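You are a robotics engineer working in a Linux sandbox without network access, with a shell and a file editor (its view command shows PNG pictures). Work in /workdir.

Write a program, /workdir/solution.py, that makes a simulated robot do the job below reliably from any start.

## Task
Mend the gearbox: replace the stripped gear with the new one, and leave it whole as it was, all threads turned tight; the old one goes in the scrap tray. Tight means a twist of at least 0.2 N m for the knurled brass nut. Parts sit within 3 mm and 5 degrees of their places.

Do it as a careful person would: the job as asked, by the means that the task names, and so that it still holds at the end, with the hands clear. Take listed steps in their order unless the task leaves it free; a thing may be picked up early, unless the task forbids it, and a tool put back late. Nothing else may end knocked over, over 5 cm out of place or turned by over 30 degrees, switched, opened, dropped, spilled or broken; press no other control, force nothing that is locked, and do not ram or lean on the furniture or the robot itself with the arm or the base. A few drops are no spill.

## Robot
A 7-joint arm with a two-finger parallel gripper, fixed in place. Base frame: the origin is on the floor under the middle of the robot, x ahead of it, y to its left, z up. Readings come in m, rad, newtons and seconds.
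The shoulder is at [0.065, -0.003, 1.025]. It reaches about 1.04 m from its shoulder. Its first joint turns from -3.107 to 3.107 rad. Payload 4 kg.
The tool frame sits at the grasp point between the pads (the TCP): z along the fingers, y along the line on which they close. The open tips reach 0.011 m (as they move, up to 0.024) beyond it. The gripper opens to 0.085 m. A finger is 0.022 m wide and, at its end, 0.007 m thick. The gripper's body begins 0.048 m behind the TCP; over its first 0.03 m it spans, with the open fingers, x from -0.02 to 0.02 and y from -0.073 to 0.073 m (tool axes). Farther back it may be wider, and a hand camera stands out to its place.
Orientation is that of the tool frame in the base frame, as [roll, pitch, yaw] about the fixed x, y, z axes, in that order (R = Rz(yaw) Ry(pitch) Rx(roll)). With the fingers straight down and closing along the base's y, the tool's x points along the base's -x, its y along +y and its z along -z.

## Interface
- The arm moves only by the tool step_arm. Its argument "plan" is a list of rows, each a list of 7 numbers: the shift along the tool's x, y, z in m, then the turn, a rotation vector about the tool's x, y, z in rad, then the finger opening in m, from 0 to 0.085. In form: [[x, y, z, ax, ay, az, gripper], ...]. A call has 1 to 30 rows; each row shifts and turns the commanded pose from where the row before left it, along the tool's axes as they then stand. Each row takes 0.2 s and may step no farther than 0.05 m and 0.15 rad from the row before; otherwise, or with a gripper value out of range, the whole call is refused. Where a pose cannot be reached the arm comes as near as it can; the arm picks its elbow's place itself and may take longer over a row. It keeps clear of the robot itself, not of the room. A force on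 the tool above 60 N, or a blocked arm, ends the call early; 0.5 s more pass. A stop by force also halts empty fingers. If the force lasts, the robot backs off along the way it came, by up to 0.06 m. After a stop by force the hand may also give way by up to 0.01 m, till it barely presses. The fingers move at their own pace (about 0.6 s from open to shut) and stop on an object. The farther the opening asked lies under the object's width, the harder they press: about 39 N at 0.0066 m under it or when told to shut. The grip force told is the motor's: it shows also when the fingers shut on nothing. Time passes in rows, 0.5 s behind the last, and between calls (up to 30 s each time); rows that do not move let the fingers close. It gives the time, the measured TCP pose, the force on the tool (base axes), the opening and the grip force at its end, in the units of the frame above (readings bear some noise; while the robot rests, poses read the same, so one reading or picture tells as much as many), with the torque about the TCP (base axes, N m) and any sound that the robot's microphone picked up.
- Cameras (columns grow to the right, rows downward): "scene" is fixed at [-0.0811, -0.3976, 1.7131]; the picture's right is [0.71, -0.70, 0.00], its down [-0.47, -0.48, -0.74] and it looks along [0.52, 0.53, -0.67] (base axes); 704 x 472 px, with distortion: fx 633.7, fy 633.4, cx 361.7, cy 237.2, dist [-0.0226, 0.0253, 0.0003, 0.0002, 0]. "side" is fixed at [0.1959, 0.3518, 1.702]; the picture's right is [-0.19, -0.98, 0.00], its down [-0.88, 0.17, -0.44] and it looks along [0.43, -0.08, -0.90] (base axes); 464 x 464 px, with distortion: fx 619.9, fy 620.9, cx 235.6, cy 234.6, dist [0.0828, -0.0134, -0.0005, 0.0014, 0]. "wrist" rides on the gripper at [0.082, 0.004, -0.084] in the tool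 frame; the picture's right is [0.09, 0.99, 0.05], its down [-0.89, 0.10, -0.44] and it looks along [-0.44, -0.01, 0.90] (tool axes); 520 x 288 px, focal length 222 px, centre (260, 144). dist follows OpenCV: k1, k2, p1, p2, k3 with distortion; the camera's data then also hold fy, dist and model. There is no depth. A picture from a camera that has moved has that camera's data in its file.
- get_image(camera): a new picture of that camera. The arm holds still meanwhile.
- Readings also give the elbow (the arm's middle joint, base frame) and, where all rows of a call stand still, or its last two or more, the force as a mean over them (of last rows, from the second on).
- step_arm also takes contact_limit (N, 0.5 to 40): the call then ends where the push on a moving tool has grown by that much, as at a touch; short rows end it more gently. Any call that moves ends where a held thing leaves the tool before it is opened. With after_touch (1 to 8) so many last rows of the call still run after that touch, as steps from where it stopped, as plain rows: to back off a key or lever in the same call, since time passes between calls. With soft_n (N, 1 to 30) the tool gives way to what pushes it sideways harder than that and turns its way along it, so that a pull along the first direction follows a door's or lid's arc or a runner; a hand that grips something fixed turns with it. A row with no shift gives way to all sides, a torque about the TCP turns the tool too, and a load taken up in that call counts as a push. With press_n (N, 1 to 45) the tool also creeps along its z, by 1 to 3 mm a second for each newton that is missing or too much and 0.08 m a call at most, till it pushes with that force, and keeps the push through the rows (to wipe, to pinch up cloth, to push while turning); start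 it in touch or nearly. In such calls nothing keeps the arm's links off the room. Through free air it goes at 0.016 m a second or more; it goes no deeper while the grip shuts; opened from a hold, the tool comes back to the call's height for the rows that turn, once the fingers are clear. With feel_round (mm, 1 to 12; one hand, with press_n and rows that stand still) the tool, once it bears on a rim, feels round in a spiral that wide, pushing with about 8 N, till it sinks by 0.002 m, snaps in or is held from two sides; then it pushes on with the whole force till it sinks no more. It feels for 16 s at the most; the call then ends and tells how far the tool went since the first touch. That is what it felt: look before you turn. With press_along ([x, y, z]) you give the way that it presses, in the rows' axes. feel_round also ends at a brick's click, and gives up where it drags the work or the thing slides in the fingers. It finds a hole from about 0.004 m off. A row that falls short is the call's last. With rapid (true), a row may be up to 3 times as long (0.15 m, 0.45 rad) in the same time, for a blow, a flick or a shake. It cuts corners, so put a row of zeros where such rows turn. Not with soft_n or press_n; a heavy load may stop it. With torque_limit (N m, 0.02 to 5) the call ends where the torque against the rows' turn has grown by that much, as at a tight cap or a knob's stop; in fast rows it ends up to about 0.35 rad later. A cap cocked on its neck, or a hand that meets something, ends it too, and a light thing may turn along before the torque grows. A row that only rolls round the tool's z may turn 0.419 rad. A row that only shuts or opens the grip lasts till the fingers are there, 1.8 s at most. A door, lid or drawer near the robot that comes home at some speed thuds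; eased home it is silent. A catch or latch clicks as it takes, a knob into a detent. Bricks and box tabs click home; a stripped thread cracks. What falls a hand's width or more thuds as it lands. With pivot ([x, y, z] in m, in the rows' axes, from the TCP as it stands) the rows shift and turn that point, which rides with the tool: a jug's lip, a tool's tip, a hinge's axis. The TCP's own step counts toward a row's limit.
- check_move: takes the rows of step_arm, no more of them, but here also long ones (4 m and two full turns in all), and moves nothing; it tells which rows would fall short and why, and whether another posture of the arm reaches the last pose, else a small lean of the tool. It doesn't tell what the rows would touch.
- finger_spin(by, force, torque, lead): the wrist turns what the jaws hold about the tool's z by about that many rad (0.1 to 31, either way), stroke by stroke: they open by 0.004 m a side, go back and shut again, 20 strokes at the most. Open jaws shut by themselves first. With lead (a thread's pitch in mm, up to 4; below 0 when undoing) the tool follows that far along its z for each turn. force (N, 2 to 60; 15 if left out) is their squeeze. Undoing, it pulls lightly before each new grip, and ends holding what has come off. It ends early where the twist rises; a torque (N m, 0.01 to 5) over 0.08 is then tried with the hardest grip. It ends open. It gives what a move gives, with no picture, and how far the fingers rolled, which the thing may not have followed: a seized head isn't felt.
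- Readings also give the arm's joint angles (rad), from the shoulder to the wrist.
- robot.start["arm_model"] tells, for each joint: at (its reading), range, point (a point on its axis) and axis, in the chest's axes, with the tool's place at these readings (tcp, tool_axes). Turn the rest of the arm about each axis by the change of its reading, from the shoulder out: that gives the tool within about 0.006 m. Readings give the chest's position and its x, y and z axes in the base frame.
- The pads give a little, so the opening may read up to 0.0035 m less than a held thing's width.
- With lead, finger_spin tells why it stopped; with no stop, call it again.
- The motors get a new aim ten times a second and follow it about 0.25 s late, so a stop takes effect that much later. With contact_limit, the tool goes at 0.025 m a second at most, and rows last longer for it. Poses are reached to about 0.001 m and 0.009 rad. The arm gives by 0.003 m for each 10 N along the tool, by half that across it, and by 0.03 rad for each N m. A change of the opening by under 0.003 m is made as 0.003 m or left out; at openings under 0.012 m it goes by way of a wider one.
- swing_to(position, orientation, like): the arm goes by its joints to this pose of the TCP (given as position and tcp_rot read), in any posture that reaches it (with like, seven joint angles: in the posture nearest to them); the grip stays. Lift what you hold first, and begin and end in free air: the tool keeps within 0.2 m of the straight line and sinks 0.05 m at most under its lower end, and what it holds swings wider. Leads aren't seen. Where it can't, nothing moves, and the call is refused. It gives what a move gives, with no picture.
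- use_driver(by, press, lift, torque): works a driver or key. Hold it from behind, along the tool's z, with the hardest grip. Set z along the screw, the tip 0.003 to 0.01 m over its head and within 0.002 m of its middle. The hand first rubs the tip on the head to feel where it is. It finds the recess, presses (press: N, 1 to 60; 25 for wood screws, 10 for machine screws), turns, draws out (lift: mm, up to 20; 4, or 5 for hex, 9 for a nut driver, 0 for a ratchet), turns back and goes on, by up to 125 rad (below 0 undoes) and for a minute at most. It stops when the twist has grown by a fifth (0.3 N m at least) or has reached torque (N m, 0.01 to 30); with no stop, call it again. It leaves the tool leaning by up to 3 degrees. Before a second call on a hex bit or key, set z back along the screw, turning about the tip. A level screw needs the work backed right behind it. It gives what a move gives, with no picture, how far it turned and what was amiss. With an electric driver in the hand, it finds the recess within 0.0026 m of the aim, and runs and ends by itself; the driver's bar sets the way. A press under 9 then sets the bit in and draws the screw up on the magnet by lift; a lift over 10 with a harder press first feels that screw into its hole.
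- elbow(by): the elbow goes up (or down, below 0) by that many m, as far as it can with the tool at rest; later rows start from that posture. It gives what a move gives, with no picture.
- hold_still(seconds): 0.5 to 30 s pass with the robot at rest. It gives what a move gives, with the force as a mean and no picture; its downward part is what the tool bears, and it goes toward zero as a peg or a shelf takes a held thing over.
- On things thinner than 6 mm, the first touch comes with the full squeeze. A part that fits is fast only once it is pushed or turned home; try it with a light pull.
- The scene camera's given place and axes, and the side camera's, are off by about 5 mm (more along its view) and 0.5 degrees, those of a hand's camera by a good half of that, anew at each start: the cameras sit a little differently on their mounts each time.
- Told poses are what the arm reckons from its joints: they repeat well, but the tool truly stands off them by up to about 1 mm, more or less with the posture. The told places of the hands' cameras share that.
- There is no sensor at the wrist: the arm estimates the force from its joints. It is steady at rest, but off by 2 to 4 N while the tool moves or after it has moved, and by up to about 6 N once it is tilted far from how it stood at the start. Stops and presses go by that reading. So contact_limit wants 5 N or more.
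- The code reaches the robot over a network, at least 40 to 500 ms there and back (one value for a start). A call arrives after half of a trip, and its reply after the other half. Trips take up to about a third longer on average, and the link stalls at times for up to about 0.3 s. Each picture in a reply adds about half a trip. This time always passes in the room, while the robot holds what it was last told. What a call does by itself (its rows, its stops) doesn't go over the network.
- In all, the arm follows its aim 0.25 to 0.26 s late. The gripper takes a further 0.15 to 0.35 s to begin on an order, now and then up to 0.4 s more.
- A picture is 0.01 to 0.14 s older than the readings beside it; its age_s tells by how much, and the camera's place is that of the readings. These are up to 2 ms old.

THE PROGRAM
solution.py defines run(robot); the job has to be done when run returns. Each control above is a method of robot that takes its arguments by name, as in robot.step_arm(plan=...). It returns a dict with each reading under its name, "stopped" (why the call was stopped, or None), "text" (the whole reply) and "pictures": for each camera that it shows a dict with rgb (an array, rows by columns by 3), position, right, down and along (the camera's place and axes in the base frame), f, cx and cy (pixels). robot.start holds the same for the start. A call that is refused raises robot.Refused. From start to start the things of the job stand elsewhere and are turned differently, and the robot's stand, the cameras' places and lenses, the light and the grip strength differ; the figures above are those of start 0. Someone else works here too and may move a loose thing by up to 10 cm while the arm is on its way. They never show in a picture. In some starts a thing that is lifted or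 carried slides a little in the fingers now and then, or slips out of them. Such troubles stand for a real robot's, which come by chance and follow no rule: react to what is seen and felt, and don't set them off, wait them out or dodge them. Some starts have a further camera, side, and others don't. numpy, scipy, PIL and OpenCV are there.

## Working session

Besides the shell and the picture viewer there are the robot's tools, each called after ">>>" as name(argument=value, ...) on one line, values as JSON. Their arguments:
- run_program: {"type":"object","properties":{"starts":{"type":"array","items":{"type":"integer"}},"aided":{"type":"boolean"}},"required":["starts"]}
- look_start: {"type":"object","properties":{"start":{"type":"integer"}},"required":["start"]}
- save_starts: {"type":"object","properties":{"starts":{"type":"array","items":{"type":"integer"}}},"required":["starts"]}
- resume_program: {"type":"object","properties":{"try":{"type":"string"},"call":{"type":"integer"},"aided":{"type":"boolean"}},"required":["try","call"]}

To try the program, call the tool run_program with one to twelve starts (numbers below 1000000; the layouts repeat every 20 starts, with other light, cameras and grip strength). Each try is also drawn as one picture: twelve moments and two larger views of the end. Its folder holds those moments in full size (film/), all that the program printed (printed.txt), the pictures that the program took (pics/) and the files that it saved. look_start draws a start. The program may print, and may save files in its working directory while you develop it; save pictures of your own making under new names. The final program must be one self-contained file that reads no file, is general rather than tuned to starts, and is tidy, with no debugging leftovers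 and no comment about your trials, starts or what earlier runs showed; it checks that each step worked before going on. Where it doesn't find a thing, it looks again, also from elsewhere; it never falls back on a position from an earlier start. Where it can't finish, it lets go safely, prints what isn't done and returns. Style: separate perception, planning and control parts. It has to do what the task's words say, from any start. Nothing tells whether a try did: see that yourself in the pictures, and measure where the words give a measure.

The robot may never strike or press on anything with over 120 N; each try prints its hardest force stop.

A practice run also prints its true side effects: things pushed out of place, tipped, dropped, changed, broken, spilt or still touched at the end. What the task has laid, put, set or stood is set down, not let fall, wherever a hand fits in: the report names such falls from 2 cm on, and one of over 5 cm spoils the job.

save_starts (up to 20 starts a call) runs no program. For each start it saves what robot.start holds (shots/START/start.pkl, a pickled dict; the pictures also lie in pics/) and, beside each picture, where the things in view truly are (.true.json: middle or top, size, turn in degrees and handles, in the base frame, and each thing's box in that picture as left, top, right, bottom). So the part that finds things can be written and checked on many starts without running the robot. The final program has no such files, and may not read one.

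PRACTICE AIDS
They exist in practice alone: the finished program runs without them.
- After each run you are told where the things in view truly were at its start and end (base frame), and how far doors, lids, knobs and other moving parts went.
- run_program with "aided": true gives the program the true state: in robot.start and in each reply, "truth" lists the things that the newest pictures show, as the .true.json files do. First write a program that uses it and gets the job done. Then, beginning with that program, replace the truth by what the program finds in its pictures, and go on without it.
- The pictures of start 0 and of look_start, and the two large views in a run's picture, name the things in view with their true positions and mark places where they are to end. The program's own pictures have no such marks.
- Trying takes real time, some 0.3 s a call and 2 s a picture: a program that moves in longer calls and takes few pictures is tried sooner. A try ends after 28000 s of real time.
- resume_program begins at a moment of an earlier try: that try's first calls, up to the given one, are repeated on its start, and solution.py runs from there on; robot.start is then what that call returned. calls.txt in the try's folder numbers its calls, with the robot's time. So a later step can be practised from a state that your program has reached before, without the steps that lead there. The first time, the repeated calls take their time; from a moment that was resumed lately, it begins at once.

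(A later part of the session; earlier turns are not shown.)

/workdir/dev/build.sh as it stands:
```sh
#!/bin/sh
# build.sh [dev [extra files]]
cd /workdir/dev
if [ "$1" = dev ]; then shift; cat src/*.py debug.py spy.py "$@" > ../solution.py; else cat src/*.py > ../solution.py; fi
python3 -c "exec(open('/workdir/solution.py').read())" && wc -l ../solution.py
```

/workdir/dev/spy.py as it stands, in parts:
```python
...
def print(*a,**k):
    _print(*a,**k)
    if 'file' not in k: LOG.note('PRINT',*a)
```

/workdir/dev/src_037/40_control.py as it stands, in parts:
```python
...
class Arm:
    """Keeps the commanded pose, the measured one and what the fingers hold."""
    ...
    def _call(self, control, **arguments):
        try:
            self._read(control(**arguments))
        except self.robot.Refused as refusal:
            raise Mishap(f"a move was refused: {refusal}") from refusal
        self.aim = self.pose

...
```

View /workdir/runs/037_start229/film.png

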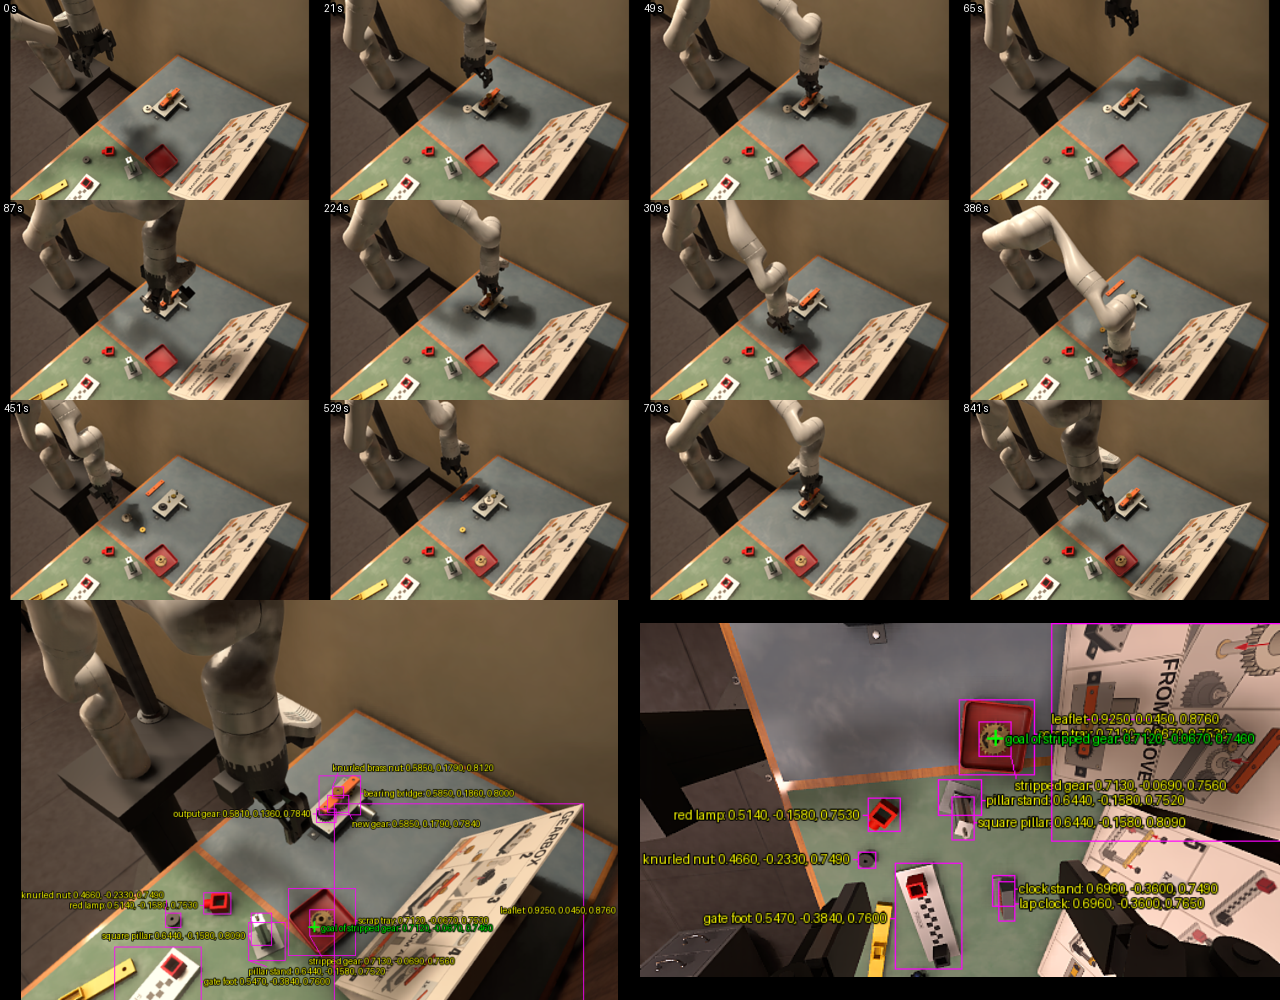

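>>> run_program(starts=[230,231,232,233,234,235,236,237,238,239])

```text
start 230: the program ran to its end; ended at 866 s after 324 calls; force stops 0; side effects: none; picture: runs/039_start230/film.png
truly, at the start (base frame, m): output gear middle [0.526, 0.217, 0.772], turned -93.0 degrees; new gear middle [0.406, 0.239, 0.741], turned 83.0 degrees; bearing bridge middle [0.528, 0.265, 0.787], turned -93.0 degrees; knurled brass nut middle [0.528, 0.258, 0.8], turned 169.0 degrees; stripped gear middle [0.528, 0.258, 0.772], turned -93.0 degrees; scrap tray top [0.555, 0.07, 0.735], turned -107.0 degrees; scrap tray middle [0.555, 0.07, 0.742], turned -107.0 degrees
truly, at the end (base frame, m): output gear middle [0.525, 0.217, 0.772], turned -93.0 degrees; new gear middle [0.528, 0.258, 0.772], turned 88.0 degrees; bearing bridge middle [0.529, 0.265, 0.787], turned -93.0 degrees; knurled brass nut middle [0.528, 0.258, 0.799], turned 171.0 degrees; stripped gear middle [0.555, 0.068, 0.745], turned -93.0 degrees; scrap tray top [0.555, 0.07, 0.735], turned -107.0 degrees; square pillar middle [0.563, -0.085, 0.798], turned -104.0 degrees; scrap tray middle [0.555, 0.07, 0.742], turned -107.0 degrees; red lamp middle [0.445, -0.107, 0.744], turned -105.0 degrees; pillar stand middle [0.563, -0.085, 0.741], turned -104.0 degrees; knurled nut middle [0.353, -0.11, 0.739], turned -131.0 degrees; leaflet middle [0.852, 0.133, 0.873], turned -101.0 degrees
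Trying again: the bearing bridge is not between the pads.
Trying again: the bearing bridge is not between the pads.
Done: the gearbox is mended and the stripped gear lies in the tray.

start 231: the program ran to its end; ended at 738 s after 280 calls; force stops 0; side effects: none; picture: runs/039_start231/film.png
truly, at the start (base frame, m): output gear middle [0.496, 0.149, 0.782], turned -84.0 degrees; new gear middle [0.395, 0.03, 0.751], turned 160.0 degrees; bearing bridge middle [0.491, 0.199, 0.798], turned -84.0 degrees; knurled brass nut middle [0.492, 0.191, 0.811], turned 71.0 degrees; stripped gear middle [0.492, 0.191, 0.782], turned -84.0 degrees; scrap tray top [0.564, 0.009, 0.744], turned -164.0 degrees; scrap tray middle [0.564, 0.009, 0.751], turned -164.0 degrees
truly, at the end (base frame, m): output gear middle [0.496, 0.149, 0.782], turned -84.0 degrees; new gear middle [0.492, 0.192, 0.782], turned 157.0 degrees; bearing bridge middle [0.492, 0.199, 0.798], turned -84.0 degrees; knurled brass nut middle [0.492, 0.191, 0.81], turned -148.0 degrees; stripped gear middle [0.565, 0.009, 0.754], turned -84.0 degrees; scrap tray top [0.564, 0.009, 0.744], turned -164.0 degrees; square pillar middle [0.542, -0.173, 0.807], turned -62.0 degrees; scrap tray middle [0.564, 0.009, 0.751], turned -164.0 degrees; pillar stand middle [0.542, -0.173, 0.75], turned -62.0 degrees; red lamp middle [0.49, -0.227, 0.753], turned -59.0 degrees; knurled nut middle [0.39, -0.204, 0.748], turned -138.0 degrees; leaflet middle [0.81, 0.143, 0.877], turned -72.0 degrees
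Done: the gearbox is mended and the stripped gear lies in the tray.

start 232: the program ran to its end; ended at 745 s after 277 calls; force stops 0; side effects: none; picture: runs/039_start232/film.png
truly, at the start (base frame, m): output gear middle [0.606, 0.21, 0.79], turned -84.0 degrees; new gear middle [0.519, 0.098, 0.759], turned 8.0 degrees; bearing bridge middle [0.601, 0.258, 0.805], turned -84.0 degrees; knurled brass nut middle [0.602, 0.251, 0.817], turned -84.0 degrees; stripped gear middle [0.602, 0.251, 0.79], turned -84.0 degrees; scrap tray top [0.738, 0.032, 0.753], turned -98.0 degrees
truly, at the end (base frame, m): output gear middle [0.606, 0.21, 0.79], turned -84.0 degrees; new gear middle [0.602, 0.251, 0.79], turned 6.0 degrees; bearing bridge middle [0.601, 0.258, 0.805], turned -84.0 degrees; knurled brass nut middle [0.602, 0.251, 0.817], turned -95.0 degrees; stripped gear middle [0.738, 0.033, 0.763], turned -84.0 degrees; scrap tray top [0.738, 0.032, 0.753], turned -98.0 degrees; square pillar middle [0.746, -0.143, 0.816], turned -135.0 degrees; scrap tray middle [0.738, 0.032, 0.76], turned -98.0 degrees; red lamp middle [0.576, -0.099, 0.761], turned -79.0 degrees; pillar stand middle [0.746, -0.143, 0.759], turned -135.0 degrees; knurled nut middle [0.479, -0.132, 0.757], turned -46.0 degrees; leaflet middle [0.939, 0.202, 0.889], turned -90.0 degrees; lap clock middle [0.815, -0.272, 0.773], turned -102.0 degrees; gate foot middle [0.699, -0.307, 0.768], turned -73.0 degrees; clock stand middle [0.815, -0.272, 0.756], turned -102.0 degrees
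Done: the gearbox is mended and the stripped gear lies in the tray.

start 233: the program ran to its end; ended at 892 s after 306 calls; force stops 0; side effects: none; picture: runs/039_start233/film.png
truly, at the start (base frame, m): output gear middle [0.573, 0.177, 0.788], turned -85.0 degrees; new gear middle [0.465, -0.067, 0.758], turned -119.0 degrees; bearing bridge middle [0.569, 0.225, 0.804], turned -85.0 degrees; knurled brass nut middle [0.57, 0.218, 0.815], turned -85.0 degrees; stripped gear middle [0.57, 0.218, 0.788], turned -85.0 degrees; scrap tray top [0.618, 0.024, 0.752], turned -18.0 degrees; red lamp middle [0.583, -0.218, 0.759], turned -129.0 degrees; knurled nut middle [0.514, -0.126, 0.755], turned -83.0 degrees; square pillar middle [0.663, -0.111, 0.815], turned -111.0 degrees; crossbar middle [0.523, -0.327, 0.757], turned -89.0 degrees; pillar stand middle [0.663, -0.111, 0.758], turned -111.0 degrees; gate foot middle [0.67, -0.363, 0.767], turned -94.0 degrees; scrap tray middle [0.618, 0.024, 0.758], turned -18.0 degrees; lap clock middle [0.791, -0.374, 0.772], turned -33.0 degrees; clock stand middle [0.791, -0.374, 0.755], turned -33.0 degrees
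truly, at the end (base frame, m): output gear middle [0.573, 0.177, 0.788], turned -85.0 degrees; new gear middle [0.57, 0.218, 0.788], turned -115.0 degrees; bearing bridge middle [0.57, 0.225, 0.804], turned -85.0 degrees; knurled brass nut middle [0.57, 0.218, 0.815], turned -136.0 degrees; stripped gear middle [0.62, 0.022, 0.761], turned -85.0 degrees; scrap tray top [0.619, 0.024, 0.752], turned -18.0 degrees; square pillar middle [0.663, -0.111, 0.815], turned -111.0 degrees; scrap tray middle [0.619, 0.024, 0.758], turned -18.0 degrees; knurled nut middle [0.514, -0.126, 0.755], turned -83.0 degrees; pillar stand middle [0.663, -0.111, 0.758], turned -111.0 degrees; red lamp middle [0.583, -0.218, 0.759], turned -129.0 degrees; leaflet middle [0.846, 0.127, 0.872], turned -91.0 degrees
Trying again: the brass nut seems to have been moved.
Done: the gearbox is mended and the stripped gear lies in the tray.

start 234: the program ran to its end; ended at 798 s after 275 calls; force stops 0; side effects: none; picture: runs/039_start234/film.png
truly, at the start (base frame, m): output gear middle [0.597, 0.06, 0.776], turned -94.0 degrees; new gear middle [0.437, -0.044, 0.745], turned 50.0 degrees; bearing bridge middle [0.601, 0.109, 0.792], turned -94.0 degrees; knurled brass nut middle [0.6, 0.102, 0.805], turned -125.0 degrees; stripped gear middle [0.6, 0.102, 0.776], turned -94.0 degrees; scrap tray top [0.672, -0.075, 0.739], turned 75.0 degrees
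truly, at the end (base frame, m): output gear middle [0.597, 0.06, 0.776], turned -94.0 degrees; new gear middle [0.6, 0.102, 0.776], turned 57.0 degrees; bearing bridge middle [0.601, 0.109, 0.792], turned -94.0 degrees; knurled brass nut middle [0.6, 0.102, 0.803], turned -101.0 degrees; stripped gear middle [0.674, -0.072, 0.749], turned -94.0 degrees; scrap tray top [0.672, -0.075, 0.739], turned 75.0 degrees; square pillar middle [0.655, -0.252, 0.802], turned -54.0 degrees; scrap tray middle [0.672, -0.075, 0.745], turned 75.0 degrees; red lamp middle [0.573, -0.245, 0.747], turned -99.0 degrees; pillar stand middle [0.655, -0.252, 0.745], turned -54.0 degrees; leaflet middle [0.941, -0.004, 0.867], turned -91.0 degrees; knurled nut middle [0.463, -0.326, 0.742], turned -78.0 degrees
Done: the gearbox is mended and the stripped gear lies in the tray.

start 235: the program ran to its end; ended at 812 s after 289 calls; force stops 0; side effects: none; picture: runs/039_start235/film.png
truly, at the start (base frame, m): output gear middle [0.656, 0.095, 0.776], turned -92.0 degrees; new gear middle [0.529, 0.043, 0.746], turned 38.0 degrees; bearing bridge middle [0.658, 0.143, 0.791], turned -92.0 degrees; knurled brass nut middle [0.658, 0.135, 0.804], turned 9.0 degrees; stripped gear middle [0.658, 0.135, 0.776], turned -92.0 degrees; scrap tray top [0.594, -0.078, 0.74], turned -30.0 degrees; scrap tray middle [0.594, -0.078, 0.746], turned -30.0 degrees; knurled nut middle [0.493, -0.237, 0.744], turned -77.0 degrees; red lamp middle [0.601, -0.282, 0.747], turned -46.0 degrees; square pillar middle [0.744, -0.223, 0.803], turned -118.0 degrees
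truly, at the end (base frame, m): output gear middle [0.656, 0.095, 0.776], turned -92.0 degrees; new gear middle [0.658, 0.135, 0.776], turned 43.0 degrees; bearing bridge middle [0.658, 0.142, 0.791], turned -92.0 degrees; knurled brass nut middle [0.658, 0.135, 0.803], turned 128.0 degrees; stripped gear middle [0.594, -0.081, 0.75], turned -97.0 degrees; scrap tray top [0.594, -0.078, 0.74], turned -30.0 degrees; scrap tray middle [0.594, -0.078, 0.746], turned -30.0 degrees; knurled nut middle [0.493, -0.237, 0.744], turned -77.0 degrees; square pillar middle [0.744, -0.223, 0.803], turned -118.0 degrees; red lamp middle [0.601, -0.282, 0.747], turned -46.0 degrees; pillar stand middle [0.744, -0.223, 0.746], turned -118.0 degrees
Done: the gearbox is mended and the stripped gear lies in the tray.

start 236: the program ran to its end; ended at 710 s after 274 calls; force stops 0; side effects: none; picture: runs/039_start236/film.png
truly, at the start (base frame, m): output gear middle [0.552, 0.331, 0.792], turned -84.0 degrees; new gear middle [0.468, 0.231, 0.76], turned -71.0 degrees; bearing bridge middle [0.546, 0.382, 0.808], turned -84.0 degrees; knurled brass nut middle [0.547, 0.374, 0.82], turned -84.0 degrees; stripped gear middle [0.547, 0.374, 0.792], turned -84.0 degrees; scrap tray top [0.668, 0.257, 0.753], turned -63.0 degrees
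truly, at the end (base frame, m): output gear middle [0.552, 0.331, 0.792], turned -84.0 degrees; new gear middle [0.547, 0.374, 0.792], turned -69.0 degrees; bearing bridge middle [0.546, 0.382, 0.808], turned -84.0 degrees; knurled brass nut middle [0.547, 0.374, 0.82], turned -82.0 degrees; stripped gear middle [0.667, 0.257, 0.763], turned -84.0 degrees; scrap tray top [0.668, 0.257, 0.753], turned -63.0 degrees; scrap tray middle [0.668, 0.257, 0.76], turned -63.0 degrees; square pillar middle [0.689, 0.002, 0.816], turned -124.0 degrees; red lamp middle [0.598, 0.017, 0.761], turned -100.0 degrees; leaflet middle [0.858, 0.457, 0.888], turned -81.0 degrees; pillar stand middle [0.689, 0.002, 0.759], turned -124.0 degrees; knurled nut middle [0.467, -0.035, 0.757], turned -135.0 degrees
Done: the gearbox is mended and the stripped gear lies in the tray.

start 237: the program ran to its end; ended at 727 s after 277 calls; force stops 0; side effects: none; picture: runs/039_start237/film.png
truly, at the start (base frame, m): output gear middle [0.526, 0.226, 0.779], turned -87.0 degrees; new gear middle [0.488, 0.085, 0.746], turned -47.0 degrees; bearing bridge middle [0.523, 0.277, 0.795], turned -87.0 degrees; knurled brass nut middle [0.524, 0.269, 0.807], turned 47.0 degrees; stripped gear middle [0.524, 0.269, 0.779], turned -87.0 degrees; scrap tray top [0.425, 0.233, 0.74], turned 26.0 degrees; square pillar middle [0.566, -0.127, 0.803], turned -108.0 degrees; red lamp middle [0.504, -0.052, 0.749], turned -58.0 degrees; knurled nut middle [0.481, -0.107, 0.744], turned -36.0 degrees; pillar stand middle [0.566, -0.127, 0.746], turned -108.0 degrees; leaflet middle [0.699, 0.163, 0.862], turned -93.0 degrees
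truly, at the end (base frame, m): output gear middle [0.526, 0.226, 0.779], turned -87.0 degrees; new gear middle [0.524, 0.269, 0.779], turned -42.0 degrees; bearing bridge middle [0.524, 0.277, 0.795], turned -87.0 degrees; knurled brass nut middle [0.524, 0.269, 0.807], turned -143.0 degrees; stripped gear middle [0.426, 0.235, 0.75], turned -87.0 degrees; scrap tray top [0.425, 0.233, 0.74], turned 26.0 degrees; scrap tray middle [0.425, 0.233, 0.747], turned 26.0 degrees; leaflet middle [0.699, 0.163, 0.862], turned -93.0 degrees; red lamp middle [0.504, -0.052, 0.749], turned -58.0 degrees
Done: the gearbox is mended and the stripped gear lies in the tray.

start 238: the program ran to its end; ended at 859 s after 290 calls; force stops 0; side effects: none; picture: runs/039_start238/film.png
truly, at the start (base frame, m): output gear middle [0.507, 0.295, 0.773], turned -87.0 degrees; new gear middle [0.396, 0.361, 0.742], turned 75.0 degrees; bearing bridge middle [0.504, 0.344, 0.788], turned -87.0 degrees; knurled brass nut middle [0.505, 0.337, 0.8], turned 69.0 degrees; stripped gear middle [0.505, 0.337, 0.773], turned -87.0 degrees; scrap tray top [0.472, 0.049, 0.736], turned 163.0 degrees; scrap tray middle [0.472, 0.049, 0.742], turned 163.0 degrees; knurled nut middle [0.401, -0.043, 0.739], turned -132.0 degrees; red lamp middle [0.501, -0.072, 0.743], turned -80.0 degrees; square pillar middle [0.601, -0.066, 0.799], turned -91.0 degrees; pillar stand middle [0.601, -0.066, 0.742], turned -91.0 degrees
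truly, at the end (base frame, m): output gear middle [0.507, 0.295, 0.773], turned -87.0 degrees; new gear middle [0.505, 0.337, 0.773], turned 78.0 degrees; bearing bridge middle [0.505, 0.343, 0.788], turned -87.0 degrees; knurled brass nut middle [0.505, 0.337, 0.8], turned -162.0 degrees; stripped gear middle [0.473, 0.046, 0.746], turned -87.0 degrees; scrap tray top [0.472, 0.049, 0.736], turned 163.0 degrees; knurled nut middle [0.401, -0.043, 0.739], turned -132.0 degrees; scrap tray middle [0.472, 0.049, 0.742], turned 163.0 degrees; red lamp middle [0.501, -0.072, 0.743], turned -80.0 degrees; square pillar middle [0.601, -0.066, 0.799], turned -91.0 degrees; pillar stand middle [0.601, -0.066, 0.742], turned -91.0 degrees; crossbar middle [0.435, -0.221, 0.741], turned -86.0 degrees
Trying again: the brass nut is not between the pads.
Done: the gearbox is mended and the stripped gear lies in the tray.

start 239: the program ran to its end; ended at 907 s after 308 calls; force stops 0; side effects: none; picture: runs/039_start239/film.png
truly, at the start (base frame, m): output gear middle [0.618, 0.107, 0.779], turned -90.0 degrees; new gear middle [0.53, 0.218, 0.747], turned -133.0 degrees; bearing bridge middle [0.618, 0.157, 0.795], turned -90.0 degrees; knurled brass nut middle [0.618, 0.149, 0.806], turned -90.0 degrees; stripped gear middle [0.618, 0.149, 0.779], turned -90.0 degrees; scrap tray top [0.729, 0.048, 0.741], turned 122.0 degrees; knurled nut middle [0.538, -0.167, 0.744], turned -39.0 degrees; red lamp middle [0.537, -0.265, 0.748], turned -108.0 degrees; square pillar middle [0.703, -0.202, 0.804], turned -41.0 degrees; scrap tray middle [0.729, 0.048, 0.747], turned 122.0 degrees; pillar stand middle [0.703, -0.202, 0.747], turned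 -41.0 degrees
truly, at the end (base frame, m): output gear middle [0.618, 0.107, 0.779], turned -90.0 degrees; new gear middle [0.618, 0.149, 0.779], turned -134.0 degrees; bearing bridge middle [0.618, 0.157, 0.795], turned -90.0 degrees; knurled brass nut middle [0.618, 0.149, 0.807], turned -121.0 degrees; stripped gear middle [0.729, 0.049, 0.751], turned -90.0 degrees; scrap tray top [0.729, 0.048, 0.741], turned 122.0 degrees; scrap tray middle [0.729, 0.048, 0.747], turned 122.0 degrees; square pillar middle [0.703, -0.202, 0.804], turned -41.0 degrees; leaflet middle [0.93, 0.173, 0.868], turned -90.0 degrees; knurled nut middle [0.538, -0.167, 0.744], turned -39.0 degrees; pillar stand middle [0.703, -0.202, 0.747], turned -41.0 degrees
Done: the gearbox is mended and the stripped gear lies in the tray.
```

```bash
cd /workdir && cat > dev/x_short.py <<'EOF'

_spin0=Arm._spin
def _short(self,sense,travel,**k):
    if sense>0 and not hasattr(self,'_cut'):
        self._cut=1; n=1+int(self.linkage.gearbox.origin[0]>0.6)*2
        self._call(self.robot.finger_spin,by=n*4.5,lead=1.0,**k); return 'cut short for practice'
    return _spin0(self,sense,travel,**k)
Arm._spin=_short
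EOF
dev/build.sh dev x_short.py; cat dev/src/20_pictures.py dev/src/22_finding.py
```

```text
1948 ../solution.py
# ======================================================================================
# Perception: pictures, and fitting shapes to their edges
# ======================================================================================

def disc(radius):
    return cv2.getStructuringElement(cv2.MORPH_ELLIPSE, (2 * radius + 1,) * 2)


def sample(image, pixels, interpolation=cv2.INTER_LINEAR):
    """Image values at an array of (column, row) places."""
    flat = np.clip(pixels, -5, 5000).reshape(-1, 2).astype(np.float32)
    padded = np.pad(flat, ((0, -len(flat) % 1024 or 1024), (0, 0))).reshape(-1, 1024, 2)
    values = cv2.remap(image, padded, None, interpolation, borderMode=cv2.BORDER_REPLICATE)
    values = values.reshape(-1, *image.shape[2:])[:len(flat)]
    return values.reshape(pixels.shape[:-1] + image.shape[2:])


class Picture:
    """A camera frame, with corrections for the camera's mount (in its axes) and colour cast."""

    def __init__(self, data, mount, balance):
        rgb = (np.asarray(data["rgb"])[..., :3] * balance).astype(np.float32)
        self.rgb = cv2.GaussianBlur(rgb, (0, 0), 0.6)
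        axes = np.column_stack([data["right"], data["down"], data["along"]])
        self.told = Frame(np.array(data["position"], float), Rotation.from_matrix(axes).as_matrix())
        self.focal = np.array([data["f"], data.get("fy", data["f"])], float)
        self.centre = np.array([data["cx"], data["cy"]], float) - 0.5
        self.distortion = np.array(data.get("dist", []), float)
        self.usable = np.zeros(self.rgb.shape[:2], np.float32)
        self.usable[2:-2, 2:-2] = 1
        self.remount(mount)

        # Edge direction as a doubled angle, weighted by how plain the edge is.
        across = cv2.Sobel(self.rgb, cv2.CV_32F, 1, 0, scale=1 / 8)
        down = cv2.Sobel(self.rgb, cv2.CV_32F, 0, 1, scale=1 / 8)
        xx, yy, xy = (np.sum(v, axis=2) for v in (across * across, down * down, across * down))
        self.light = cv2.GaussianBlur(self.rgb.mean(axis=2), (0, 0), 2.5)
        self.usual_light = float(np.median(self.light))
        grain = float(np.sqrt(np.percentile(xx + yy, 35)))
        faint = 0.05 * self.light + 1.5 * grain + 0.3
        self.edges = np.dstack([xx - yy, 2 * xy]) / (xx + yy + faint ** 2)[..., None]

    def remount(self, mount):
        self.eye = self.told.to_world(mount[:3])
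        self.axes = self.told.axes @ turn(mount[3:])

    def project(self, points):
        local = (points - self.eye) @ self.axes
        flat = local[..., :2] / np.maximum(local[..., 2:], 1e-3)
        if self.distortion.size >= 5:
            k1, k2, p1, p2, k3 = self.distortion[:5]
            x, y = np.moveaxis(np.clip(flat, -0.9, 0.9), -1, 0)
            r2 = x * x + y * y
            skew = np.stack([2 * p1 * x * y + p2 * (r2 + 2 * x * x),
                             2 * p2 * x * y + p1 * (r2 + 2 * y * y)], axis=-1)
            flat = flat * (1 + r2 * (k1 + r2 * (k2 + r2 * k3)))[..., None] + skew
        return flat * self.focal + self.centre

    def hide(self, points):
        """Leave out the part of the picture that a convex body covers."""
        pixels = np.clip(self.project(points), -3000, 3000).astype(np.int32)
        cv2.fillConvexPoly(self.usable, cv2.convexHull(pixels), 0)

    def shows(self, pixels):
        return sample(self.usable, pixels, cv2.INTER_NEAREST) > 0.5

    def colours(self, points):
        return sample(self.rgb, self.project(points))

    def outline(self, shape, frame):
        """A shape's visible edges: their points in its frame, pixels and pixel normals."""
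        points, tangents = shape.seen_from(frame.to_local(self.eye))
        pixels = self.project(frame.to_world(points))
        along = unit(self.project(frame.to_world(points + 1e-4 * tangents)) - pixels)
        return points, pixels, np.column_stack([along[:, 1], -along[:, 0]])

    def agreement(self, pixels, normals):
        """From -1 to 1: how well the picture's edges run with the given ones."""
        x, y = normals[..., 0], normals[..., 1]
        found = sample(self.edges, pixels)
        return (found[..., 0] * (x * x - y * y) + found[..., 1] * 2 * x * y) * self.shows(pixels)

    def slid(self, pixels, normals, reach):
        """An outline moved as a whole, by up to so many pixels, to where it agrees best."""
        steps = np.arange(-reach, reach + 1)
        tried = pixels + grid(steps, steps).reshape(-1, 1, 2)
        return tried[self.agreement(tried, normals).sum(axis=1).argmax()]

    def nearest_edges(self, pixels, normals, reach):
        """The edge found along each normal within so many pixels, and its weight."""
        offsets = np.arange(-reach - 0.75, reach + 0.8, 0.25)
        lines = pixels[:, None] + offsets[:, None] * normals[:, None]
        beside = (normals[:, ::-1] * [0.7, -0.7])[:, None]
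        profile = sum(sample(self.rgb, lines + k * beside, cv2.INTER_CUBIC) for k in (-1, 0, 1)) / 3
        slope = np.linalg.norm(profile[:, 4:] - profile[:, :-4], axis=2)
        slope = ndimage.gaussian_filter1d(slope, 1.2, axis=1, mode="nearest")
        before, here, after, offsets = slope[:, :-2], slope[:, 1:-1], slope[:, 2:], offsets[3:-3]
        merit = np.sqrt(here) * np.exp(-0.8 * (offsets / reach) ** 2) * (here > np.maximum(before, after))
        best = np.arange(len(pixels)), merit.argmax(axis=1)
        bend = np.maximum(2 * here[best] - before[best] - after[best], 1e-6)
        shift = offsets[best[1]] + 0.125 * np.clip((after[best] - before[best]) / bend, -1, 1)
        found = pixels + shift[:, None] * normals
        return found, np.clip(self.agreement(found, normals), 0, 1) * (merit[best] > 0)


def fit_edges(pictures, arrange, spread, reaches=(3, 2, 2, 1.5), slide=0):
    """Find the numbers at which shapes lie on the pictures' edges.

    arrange(numbers) lists (shape, frame) pairs; spread tells how far from zero each
    number is likely to be. With slide, whole outlines may lie that many pixels off.
    """
    spread = np.asarray(spread, float)
    free = np.flatnonzero(spread)
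    numbers = np.zeros(len(spread))
    for reach in reaches:
        matches, weights = [], []
        for index, (shape, frame) in enumerate(arrange(numbers)):
            for picture in pictures:
                points, pixels, normals = picture.outline(shape, frame)
                pixels = picture.slid(pixels, normals, slide)
                found, weight = picture.nearest_edges(pixels, normals, reach)
                matches.append((picture, index, points, normals, found))
                weights.append(weight)

        def misses(trial):
            frames = [frame for _, frame in arrange(trial)]
            return np.concatenate([
                np.sum((picture.project(frames[index].to_world(points)) - found) * normals, axis=1)
                for picture, index, points, normals, found in matches])

        miss = misses(numbers)
        slopes = np.column_stack([(misses(numbers + 1e-3 * row) - miss) * 1e3
                                  for row in np.diag(spread)[free]])
        step = np.zeros(len(free))
        for _ in range(8):
            weight = np.concatenate(weights) / (1 + ((miss + slopes @ step) / (0.3 * reach)) ** 2)
            normal = slopes.T @ (slopes * weight[:, None]) + np.eye(len(free))
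            step = -np.linalg.solve(normal, slopes.T @ (weight * miss) + numbers[free] / spread[free])
        numbers[free] += step * spread[free]
    return numbers


def edge_score(pictures, shape, frame):
    """From -1 to 1: how much of a shape's outline the pictures bear out."""
    total = count = 0.0
    for picture in pictures:
        _, pixels, normals = picture.outline(shape, frame)
        total += picture.agreement(pixels, normals).sum()
        count += max(picture.shows(pixels).sum(), 0.7 * len(pixels), 28)
    return total / max(count, 1)


# ======================================================================================
# Perception: finding the parts
# ======================================================================================

# Ratings from which a match counts: as a hint, where it was expected, anywhere, beyond doubt.
FAINT, LIKELY, FOUND, CERTAIN = 0.28, 0.42, 0.5, 0.68


def best_first(rated):
    """Tuples that begin with a rating, sorted by it."""
    return sorted(rated, key=lambda entry: -entry[0])


def tint(part, picture, rgb):
    """How much like a part's colour some of a picture's colours are."""
    red, green, blue = np.moveaxis(rgb, -1, 0)
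    warmth = (red - blue) / (red + blue + 10)
    if part.hue is None:
        brightness = np.log((green + 5) / (picture.usual_light + 5))
        return np.clip(0.6 + brightness / 1.5, 0, 1) * np.clip((0.21 - warmth) / 0.1, 0, 1)
    hue = (green - blue) / np.maximum(red - blue, 1)
    alike = np.clip(1.4 * warmth / part.warmth - 0.4, 0, 1) * np.exp(-((hue - part.hue) / 0.27) ** 2)
    return np.maximum(alike, 0.8 * (red > 243) * (part is NUT))  # brass glints white


def tint_image(part, picture):
    image = tint(part, picture, picture.rgb).astype(np.float32)
    if part.hue is None:  # white in shadow is like the mat in light, but for its sharp borders
        green = picture.rgb[..., 1] + 5
        image *= np.clip(np.log(green / cv2.erode(green, np.ones((15, 15)))) / 0.5 - 0.4, 0, 1)
    return image


def tooth_ripple(picture, place):
    """How the light ripples, once for each tooth, round a gear's rim: as a size up to 1 and a phase."""
    rim, view = circle(0.0227, 8 * TEETH), unit(place.to_local(picture.eye))
    facing = (unit(rim) @ view[:2] > 0.3) | (abs(view[2]) > 0.5)
    pixels = picture.project(place.to_world(raised(rim, 0.003 * np.clip(2 * view[2], -1, 1))))
    light = np.log(sample(picture.rgb, pixels) + 5)
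    ripple = np.tanh((light - ndimage.uniform_filter1d(light, 8, axis=0, mode="wrap")) / 0.03)
    spectrum = np.fft.fft(ripple * (picture.shows(pixels) & facing)[:, None], axis=0) / facing.sum()
    return max(spectrum[TEETH], key=abs) * np.pi / 2


def rating(part, pictures, place):
    """How well a part at that place explains the pictures, by its edges and its colour."""
    face = place.to_world(raised(circle(0.6) * part.half[:2], 0))
    tints = np.concatenate([tint(part, picture, picture.colours(face))
                            [picture.shows(picture.project(face))] for picture in pictures])
    colour = np.clip(tints.mean() / 0.35, 0, 1) if tints.size else 0.8
    score = edge_score(pictures, part.shape, place)
    if part.shape is GEAR_SHAPE:
        ripple = np.mean([abs(tooth_ripple(picture, place)) for picture in pictures])
        score += 0.7 * (ripple - 0.17)
    return score * colour


def colour_spots(part, pictures, middle, radius, levels, count, odds=lambda point: 1.0):
    """The places where a patch of the part's colour and size stands out, the likeliest first."""
    length, width, height = part.half
    cell = max(width / 6, radius / 130)
    steps = np.arange(-radius, radius, cell)
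    stretch = np.array([length - width, 0])
    rim = circle(1, 16)
    inside = np.linspace(-1, 1, 5)[:, None] * stretch
    around = rim * (1.5 * width + 0.004) + np.sign(rim.round(6)) * stretch
    tints = [tint_image(part, picture) for picture in pictures]

    def probe(image, offset, yaw):
        cells = np.round(turn(yaw * UP)[:2, :2] @ offset / cell).astype(int)
        return np.roll(image, -cells, axis=(0, 1))

    spots = []
    for level in levels:
        points = grid(middle[0] + steps, middle[1] + steps, [level + height])[:, :, 0]
        pixels = [picture.project(points) for picture in pictures]
        shown = np.array([picture.shows(at) for picture, at in zip(pictures, pixels)])
        views = shown.sum(axis=0)
        seen = sum(shown * [sample(*pair) for pair in zip(tints, pixels)]) / (views + 0.3)
        seen = cv2.GaussianBlur(seen.astype(np.float32), (0, 0), 0.5 * width / cell)
        for yaw in np.arange(0, np.pi, np.pi / 16) if stretch.any() else [0.0]:
            core = np.mean([probe(seen, offset, yaw) for offset in inside], axis=0)
            contrast = np.sqrt(np.clip([core - probe(seen, offset, yaw) for offset in around], 0, 1))
            bounded = np.maximum(contrast[:8], contrast[8:]).min(axis=0)  # unlike a stripe
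            merit = (contrast.mean(axis=0) + bounded) / 2 * (views >= min(2, len(pictures)))
            peaks = (merit == cv2.dilate(merit, np.ones((9, 9)))) & (merit > 0.25)
            spots += [(peak, point - height * UP, yaw) for peak, point in zip(merit[peaks], points[peaks])]
    chosen = []
    for peak, point, yaw in best_first(spots):
        if (len(chosen) < 4 * count and all(apart(point, spot.origin) > length for _, spot in chosen)
                and odds(point)):
            chosen.append((peak * odds(point) ** 2, Frame(point, turn(yaw * UP))))
    return [spot for _, spot in best_first(chosen)[:count]]


def best_shift(shape, pictures, place, shifts):
    """The agreement and the place, out of many shifted ones, at which an outline agrees best."""
    agreement, count = np.zeros(len(shifts)), 1
    for picture in pictures:
        points, pixels, normals = picture.outline(shape, place)
        moved = picture.project(place.to_world(points) + 1e-3 * np.eye(3)[:, None])
        tried = pixels + np.tensordot(shifts, (moved - pixels) * 1e3, axes=1)
        agreement += picture.agreement(tried, normals).sum(axis=1)
        count += len(pixels)
    return agreement.max() / count, place.shifted(shifts[agreement.argmax()])


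def shifts_within(sideways, upward=0.0, count=15):
    across = np.linspace(-sideways, sideways, count)
    return grid(across, across, np.arange(-upward, upward + 1e-6, 0.003)).reshape(-1, 3)


def refined(part, pictures, place, free=True):
    """A place fitted to the edges; if it is not free, it keeps its height and tilt."""
    spread = [0.004, 0.004, 0.004 * free, 0.15 * free, 0.15 * free, 0.1, 0.04 * (part is TRAY)]

    def arrange(change):
        return [(part.shape, replace(place.nudged(change), scale=place.scale + change[6]))]

    fitted = arrange(fit_edges(pictures, arrange, spread))[0][1]
    if part is NEW_GEAR:  # the gaps between its white teeth are dark
        phase = np.angle(-sum(tooth_ripple(picture, fitted) for picture in pictures))
        fitted = replace(fitted, axes=fitted.axes @ turn(-phase / TEETH * UP))
    return fitted


def lowest_level(part, place):
    return place.to_world(part.shape.corners)[:, 2].min()


def lying_on(part, place, level):
    return place.shifted((level - lowest_level(part, place)) * UP)


def ways_to_lie(part, spot, tumbled):
    """Attitudes to try for a part at a spot of its colour."""
    if part is TRAY:
        return [turn(yaw * UP) for yaw in np.arange(0, part.period, 0.06)]
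    if part is BRIDGE:
        yaws = np.add.outer([0, np.pi], np.linspace(-0.12, 0.12, 7)).ravel()
        leans = [(0, 0)] + [(0, np.pi / 2), (0.25, 0), (-0.25, 0), (0.5, 0), (-0.5, 0)] * tumbled
        return [Rotation.from_euler("ZYX", [spot.yaw + yaw, *lean]).as_matrix()
                for yaw, lean in product(yaws, leans)]
    tilted = product(np.radians([35, 62, 90, 118, 145]), np.arange(24) * np.pi / 12)
    return [turn(tilt * heading(side))
            for tilt, side in [(0, 0), (np.pi, 0)] + list(tilted) * tumbled]


def showing(pictures, place):
    return [picture for picture in pictures if picture.shows(picture.project(place.origin))]


def guesses_at(part, spot, eye, ground, tumbled):
    """Places for a part along the line of sight to a spot: on the ground, or higher if tumbled."""
    sight = (eye - spot.origin) / (eye - spot.origin)[2]
    for axes in ways_to_lie(part, spot, tumbled):
        guess = replace(spot, axes=axes)
        rise = ground - lowest_level(part, guess)
        yield guess.shifted(sight * (max(rise, 0) if tumbled else rise))


def matches(part, pictures, middle, radius, bench, tumbled):
    """Ratings and places, best first, of a part that lies flat on the table, or anyhow if tumbled."""
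    scale = bench.gearbox.scale
    rest = lying_on(part, Frame(middle, scale=scale), bench.table).origin[2]
    levels = rest + np.arange(0, 0.075 if tumbled else 0.001, 0.008)
    shifts = (shifts_within(0.03, count=31) if part is TRAY
              else shifts_within(min(0.6 * part.half[0], 0.013), 0.009 * tumbled, 21))
    odds = bench.odds_of_places(part)
    spots = colour_spots(part, pictures, middle, radius, levels, 5 if tumbled else 10, odds)
    if part in bench.places:
        spots.append(bench.places[part])
    found = [(0.0, None)]
    for spot in spots:
        views = showing(pictures, spot)
        if not views:
            continue
        eye = np.mean([view.eye for view in views], axis=0)
        ground = bench.ground_under(part, spot.origin) if tumbled else bench.table
        tried = best_first(best_shift(part.shape, views, guess, shifts)
                           for guess in guesses_at(part, replace(spot, scale=scale), eye, ground, tumbled))
        for _, guess in tried[:5 if tumbled else 2]:
            if tumbled:
                guess = best_first(best_shift(part.shape, views, guess.spun(angle), shifts)
                                   for angle in np.array([-0.002, 0, 0.002]) / part.half[0])[0][1]
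            place = refined(part, views, guess, free=tumbled)
            if lowest_level(part, place) > bench.table - 0.006:
                found.append((rating(part, views, place) * odds(place.origin), place))
    return best_first(found)


def locate(part, pictures, middle, radius, bench, fallen=False):
    """Where a part lies within a radius, or None."""
    score, place = matches(part, pictures, middle, radius, bench, tumbled=False)[0]
    if part is not TRAY and (fallen or score < CERTAIN):
        other_score, other = matches(part, pictures, middle, radius, bench, tumbled=True)[0]
        if other_score > score + 0.06:
            score, place = other_score, other
    return place if score > FOUND else None


def worth_a_look(part, pictures, middle, radius, bench):
    """The two points, at most, where pictures from afar best suggest that a part lies."""
    found = [match for tumbled in {False, part is not TRAY}
             for match in matches(part, pictures, middle, radius, bench, tumbled)]
    points = []
    for score, place in best_first(found):
        if score > FAINT and all(apart(place.origin, point) > 0.05 for point in points):
            points.append(place.origin)
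    return points[:2]


def on_stud(part, pictures, gearbox):
    """Where a part sits on the stud, at its seat or short of it, or None."""
    seat = seat_of(part, gearbox)
    views = showing(pictures, seat)
    if len(views) < 2:
        return None
    rises = np.arange(0.003, STUD_TIP - part.seat[2] + 0.012, 0.001)[:, None] * UP
    short = refined(part, views, best_shift(part.shape, views, seat, rises)[1])
    home = refined(part, views, seat, free=False)
    place = short if rating(part, views, short) > rating(part, views, home) + 0.07 else home
    centred = apart(place.origin, seat.origin) < 0.004
    enough = FAINT if part.shape is GEAR_SHAPE else FOUND  # pale gears hardly show on bright steel
    return place if centred and rating(part, views, place) > enough else None


def tracked(part, picture, place):
    """A place made exact by a close picture, or None if the part has left it."""
    slack = 0.01 if part is TRAY else 0.0036
    _, guess = best_shift(part.shape, [picture], place, shifts_within(1.5 * slack, count=31))
    seen = refined(part, [picture], guess, free=False)
    still = apart(seen.origin, place.origin) < slack
    return seen if still and rating(part, [picture], seen) > LIKELY else None


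def shift_in_hand(part, picture, tool, place):
    """How far a held part seems to lie off its place along the pads, or None if it is not seen."""
    along = tool.axes[:, 0]
    _, guess = best_shift(part.shape, [picture], place, np.arange(-0.008, 0.008, 0.0004)[:, None] * along)

    def arrange(change):
        return [(part.shape, guess.shifted(tool.axes[:, :2] @ change))]

    seen = arrange(fit_edges([picture], arrange, [0.002, 0.0005], (2, 1.5)))[0][1]
    return (seen.origin - place.origin) @ along if edge_score([picture], part.shape, seen) > 0.2 else None


def seat_of(part, gearbox):
    return replace(gearbox, origin=gearbox.to_world(part.seat))


def fit_gearbox(pictures, guess, nut_top=None):
    """A rating, the closed gearbox's frame and the correction for the wrist camera's mount.

    The pictures stay the same if camera and gearbox rise together; the nut's felt top settles that.
    """
    pictures = [copy(picture) for picture in pictures]

    def placed(change):
        for picture in pictures:
            picture.remount(change[:6])
        return Frame(guess.origin + change[6:9], turn((guess.yaw + change[9]) * UP),
                     guess.scale + change[10])

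    def in_detail(change):
        gearbox = placed(change)
        return [(PLATE, gearbox), (BRIDGE.shape, seat_of(BRIDGE, gearbox)),
                (NUT.shape, seat_of(NUT, gearbox).shifted(change[11] * UP))]

    spread = [0.003] * 3 + [0.006] * 3 + [0.01] * 3 + [0.05, 0.03, 0.002]
    rough = fit_edges(pictures, lambda change: [(CLOSED_GEARBOX, placed(change))], spread,
                      reaches=(5, 4, 3), slide=14)
    exact = rough + fit_edges(pictures, lambda change: in_detail(rough + change), spread, (5, 3, 2, 1.5))
    if nut_top is not None:
        _, nut = in_detail(exact)[-1]
        rise = (nut_top - nut.to_world(NUT.half[2] * UP)[2]) * UP
        exact[:3] += rise @ pictures[0].told.axes
        exact[6:9] += rise
    gearbox = placed(exact)
    return edge_score(pictures, CLOSED_GEARBOX, gearbox), gearbox, exact[:6]


def colour_balance(pictures, gearbox):
    """Gains that make the gearbox's steel plate grey."""
    plate = gearbox.to_world(grid(np.linspace(-0.06, 0.06, 13), [-0.032, 0.032], [PLATE_LEVEL]))
    colours = np.reshape([picture.colours(plate) for picture in pictures], (-1, 3)) + 1
    return np.clip(np.median(colours[:, :1] / colours, axis=0), 0.75, 1.4)


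def find_gearbox(pictures, middle, radius, levels):
    """The closed gearbox's frame, from wrist pictures taken at several places, or None."""
    fits = [(FOUND, None)]
    for spot in colour_spots(BRIDGE, pictures, middle, radius, levels, 8):
        views = showing(pictures, spot)
        tried = [best_shift(BRIDGE.shape, views, Frame(spot.origin, turn(yaw * UP)),
                            shifts_within(0.012, 0.012))
                 for yaw in spot.yaw + np.linspace(-0.12, 0.12, 7)]
        bridge = best_first(tried)[0][1]
        for axes in (bridge.axes, turn(np.pi * UP) @ bridge.axes):
            guess = Frame(bridge.origin - axes @ BRIDGE.seat, axes)
            _, guess = best_shift(CLOSED_GEARBOX, views, guess, shifts_within(0.016, 0.021))
            fits.append(fit_gearbox(views, guess))
        if best_first(fits)[0][0] > CERTAIN:
            break
    return best_first(fits)[0][1]
```

>>> run_program(starts=[236,228], aided=true)

```text
start 236: the program ran to its end; ended at 748 s after 300 calls; force stops 0; side effects: none; picture: runs/040_start236/film.png
truly, at the start (base frame, m): output gear middle [0.552, 0.331, 0.792], turned -84.0 degrees; new gear middle [0.468, 0.231, 0.76], turned -71.0 degrees; bearing bridge middle [0.546, 0.382, 0.808], turned -84.0 degrees; knurled brass nut middle [0.547, 0.374, 0.82], turned -84.0 degrees; stripped gear middle [0.547, 0.374, 0.792], turned -84.0 degrees; scrap tray top [0.668, 0.257, 0.753], turned -63.0 degrees
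truly, at the end (base frame, m): output gear middle [0.552, 0.331, 0.792], turned -84.0 degrees; new gear middle [0.547, 0.374, 0.792], turned -69.0 degrees; bearing bridge middle [0.547, 0.382, 0.808], turned -84.0 degrees; knurled brass nut middle [0.547, 0.374, 0.82], turned -81.0 degrees; stripped gear middle [0.667, 0.258, 0.763], turned -84.0 degrees; scrap tray top [0.668, 0.257, 0.753], turned -63.0 degrees; scrap tray middle [0.668, 0.257, 0.76], turned -63.0 degrees; square pillar middle [0.689, 0.002, 0.816], turned -124.0 degrees; red lamp middle [0.598, 0.017, 0.761], turned -100.0 degrees; leaflet middle [0.858, 0.457, 0.888], turned -81.0 degrees; pillar stand middle [0.689, 0.002, 0.759], turned -124.0 degrees; knurled nut middle [0.467, -0.035, 0.757], turned -135.0 degrees
Done: the gearbox is mended and the stripped gear lies in the tray.
real 483 cpu 17

start 228: the program ran to its end; ended at 757 s after 301 calls; force stops 0; side effects: none; picture: runs/040_start228/film.png
truly, at the start (base frame, m): output gear middle [0.673, 0.167, 0.788], turned -92.0 degrees; new gear middle [0.602, -0.045, 0.757], turned 176.0 degrees; bearing bridge middle [0.675, 0.216, 0.803], turned -92.0 degrees; knurled brass nut middle [0.675, 0.209, 0.815], turned -92.0 degrees; stripped gear middle [0.675, 0.209, 0.788], turned -92.0 degrees; scrap tray top [0.7, 0.008, 0.751], turned -93.0 degrees; knurled nut middle [0.53, -0.131, 0.754], turned -85.0 degrees; scrap tray middle [0.7, 0.008, 0.758], turned -93.0 degrees
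truly, at the end (base frame, m): output gear middle [0.673, 0.167, 0.788], turned -92.0 degrees; new gear middle [0.675, 0.209, 0.788], turned 148.0 degrees; bearing bridge middle [0.675, 0.216, 0.803], turned -92.0 degrees; knurled brass nut middle [0.675, 0.209, 0.815], turned -101.0 degrees; stripped gear middle [0.699, 0.008, 0.761], turned -92.0 degrees; scrap tray top [0.7, 0.008, 0.751], turned -93.0 degrees; square pillar middle [0.766, -0.13, 0.814], turned -137.0 degrees; scrap tray middle [0.7, 0.008, 0.758], turned -93.0 degrees; red lamp middle [0.623, -0.135, 0.759], turned -46.0 degrees; knurled nut middle [0.53, -0.131, 0.754], turned -85.0 degrees; pillar stand middle [0.766, -0.13, 0.757], turned -137.0 degrees; leaflet middle [1.001, 0.07, 0.883], turned -86.0 degrees
Done: the gearbox is mended and the stripped gear lies in the tray.
real 493 cpu 17
```

```bash
cd /workdir && for r in 040_start236 040_start228; do echo $r; sed -n '/start_thread  True/,$p' runs/$r/log.txt | grep "finger_spin\|on_stud\|start_thread  \|close_on" | sed "s/{'by[^}]*}//; s/('q'.*//; s/F \[.*\] M//" | cut -c1-190; done; dev/build.sh && cmp solution.py dev/solution_037.py && python3 - <<'EOF'
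import ast,re
src=open('/workdir/solution.py').read(); t=ast.parse(src)
names=set()
for n in ast.walk(t):
    if isinstance(n,(ast.FunctionDef,ast.ClassDef)): names.add(n.name)
    elif isinstance(n,ast.Name) and isinstance(n.ctx,ast.Store): names.add(n.id)
    elif isinstance(n,ast.alias): names.add(n.asname or n.name)
    elif isinstance(n,ast.Attribute) and isinstance(n.ctx,ast.Store): names.add(n.attr)
print('unused',[n for n in names if len(re.findall(r'\b%s\b'%n,src))<2])
print([l for l in src.splitlines() if re.search(r'\bopen\(|pickle|truth|\.save|imwrite|trial|start \d',l)])
EOF
```

```text
040_start236
  # start_thread  True 0.0s
242 548.6 finger_spin _short<tighten  [0.5464, 0.3749, 0.843] [3.138, -0.002, -0.879]  -0.18 w 0.0375 0.1 {'fingers rolled': 4.503, 'strokes': 3}  
  # on_stud brass nut  [547.0 374.5 826.0 y-84 t2] 0.0s
261 575.2  set_fingers<close_on  [0.5471, 0.3744, 0.8427] [-3.141, 0.0, 1.676]  -0.15 w 0.0253 39.3   
262 597.9 finger_spin _spin<_short  [0.5471, 0.3743, 0.8421] [3.14, 0.003, -1.466]  0.02 w 0.0375 0.1 {'fingers rolled': 6.283, 'strokes': 3}  
264 630.9 finger_spin _spin<_short  [0.5473, 0.3745, 0.84] [3.138, -0.005, -1.471]  -0.05 w 0.0375 0.0 {'fingers rolled': 6.283, 'strokes': 3}  
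266 663.9 finger_spin _spin<_short  [0.547, 0.3748, 0.8397] [3.138, -0.001, -1.466]  -0.06 w 0.0375 0.0 {'fingers rolled': 6.283, 'strokes': 3}  
268 696.9 finger_spin _spin<_short  [0.547, 0.3749, 0.839] [-3.129, -0.01, -1.475]  -0.06 w 0.0375 0.1 {'fingers rolled': 6.283, 'strokes': 3}  
270 712.1 finger_spin _spin<_short  [0.5471, 0.3742, 0.8389] [3.142, 0.002, -1.134]  -0.12 w 0.0373 0.1 {'fingers rolled': 0.646, 'strokes': 2} the twist at the wrist rose to the torque aske
  # on_stud brass nut  [547.2 374.4 821.9 y-84 t0] 0.0s
040_start228
  # start_thread  True 0.0s
248 609.4 finger_spin _short<tighten  [0.6747, 0.2093, 0.8371] [-3.14, 0.012, -0.745]  0.16 w 0.0358 0.0 {'fingers rolled': 13.509, 'strokes': 6}  
  # on_stud brass nut  [674.8 209.2 820.0 y-92 t2] 0.0s
267 636.0  set_fingers<close_on  [0.6747, 0.2092, 0.8371] [-3.141, 0.0, 1.536]  0.26 w 0.024 45.1   
268 658.1 finger_spin _spin<_short  [0.6746, 0.2099, 0.8364] [-3.141, 0.005, -1.606]  0.15 w 0.0355 0.1 {'fingers rolled': 6.283, 'strokes': 3}  
270 690.8 finger_spin _spin<_short  [0.6747, 0.2086, 0.8345] [-3.136, 0.002, -1.611]  0.18 w 0.0355 0.1 {'fingers rolled': 6.283, 'strokes': 3}  
272 719.8 finger_spin _spin<_short  [0.6749, 0.2096, 0.8345] [3.14, -0.009, -1.522]  0.1 w 0.0355 0.1 {'fingers rolled': 3.526, 'strokes': 3} the twist at the wrist rose to the torque asked 
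  # on_stud brass nut  [674.7 209.2 817.4 y-92 t0] 0.0s
1870 ../solution.py
unused []
['        def misses(trial):', '            frames = [frame for _, frame in arrange(trial)]']
```

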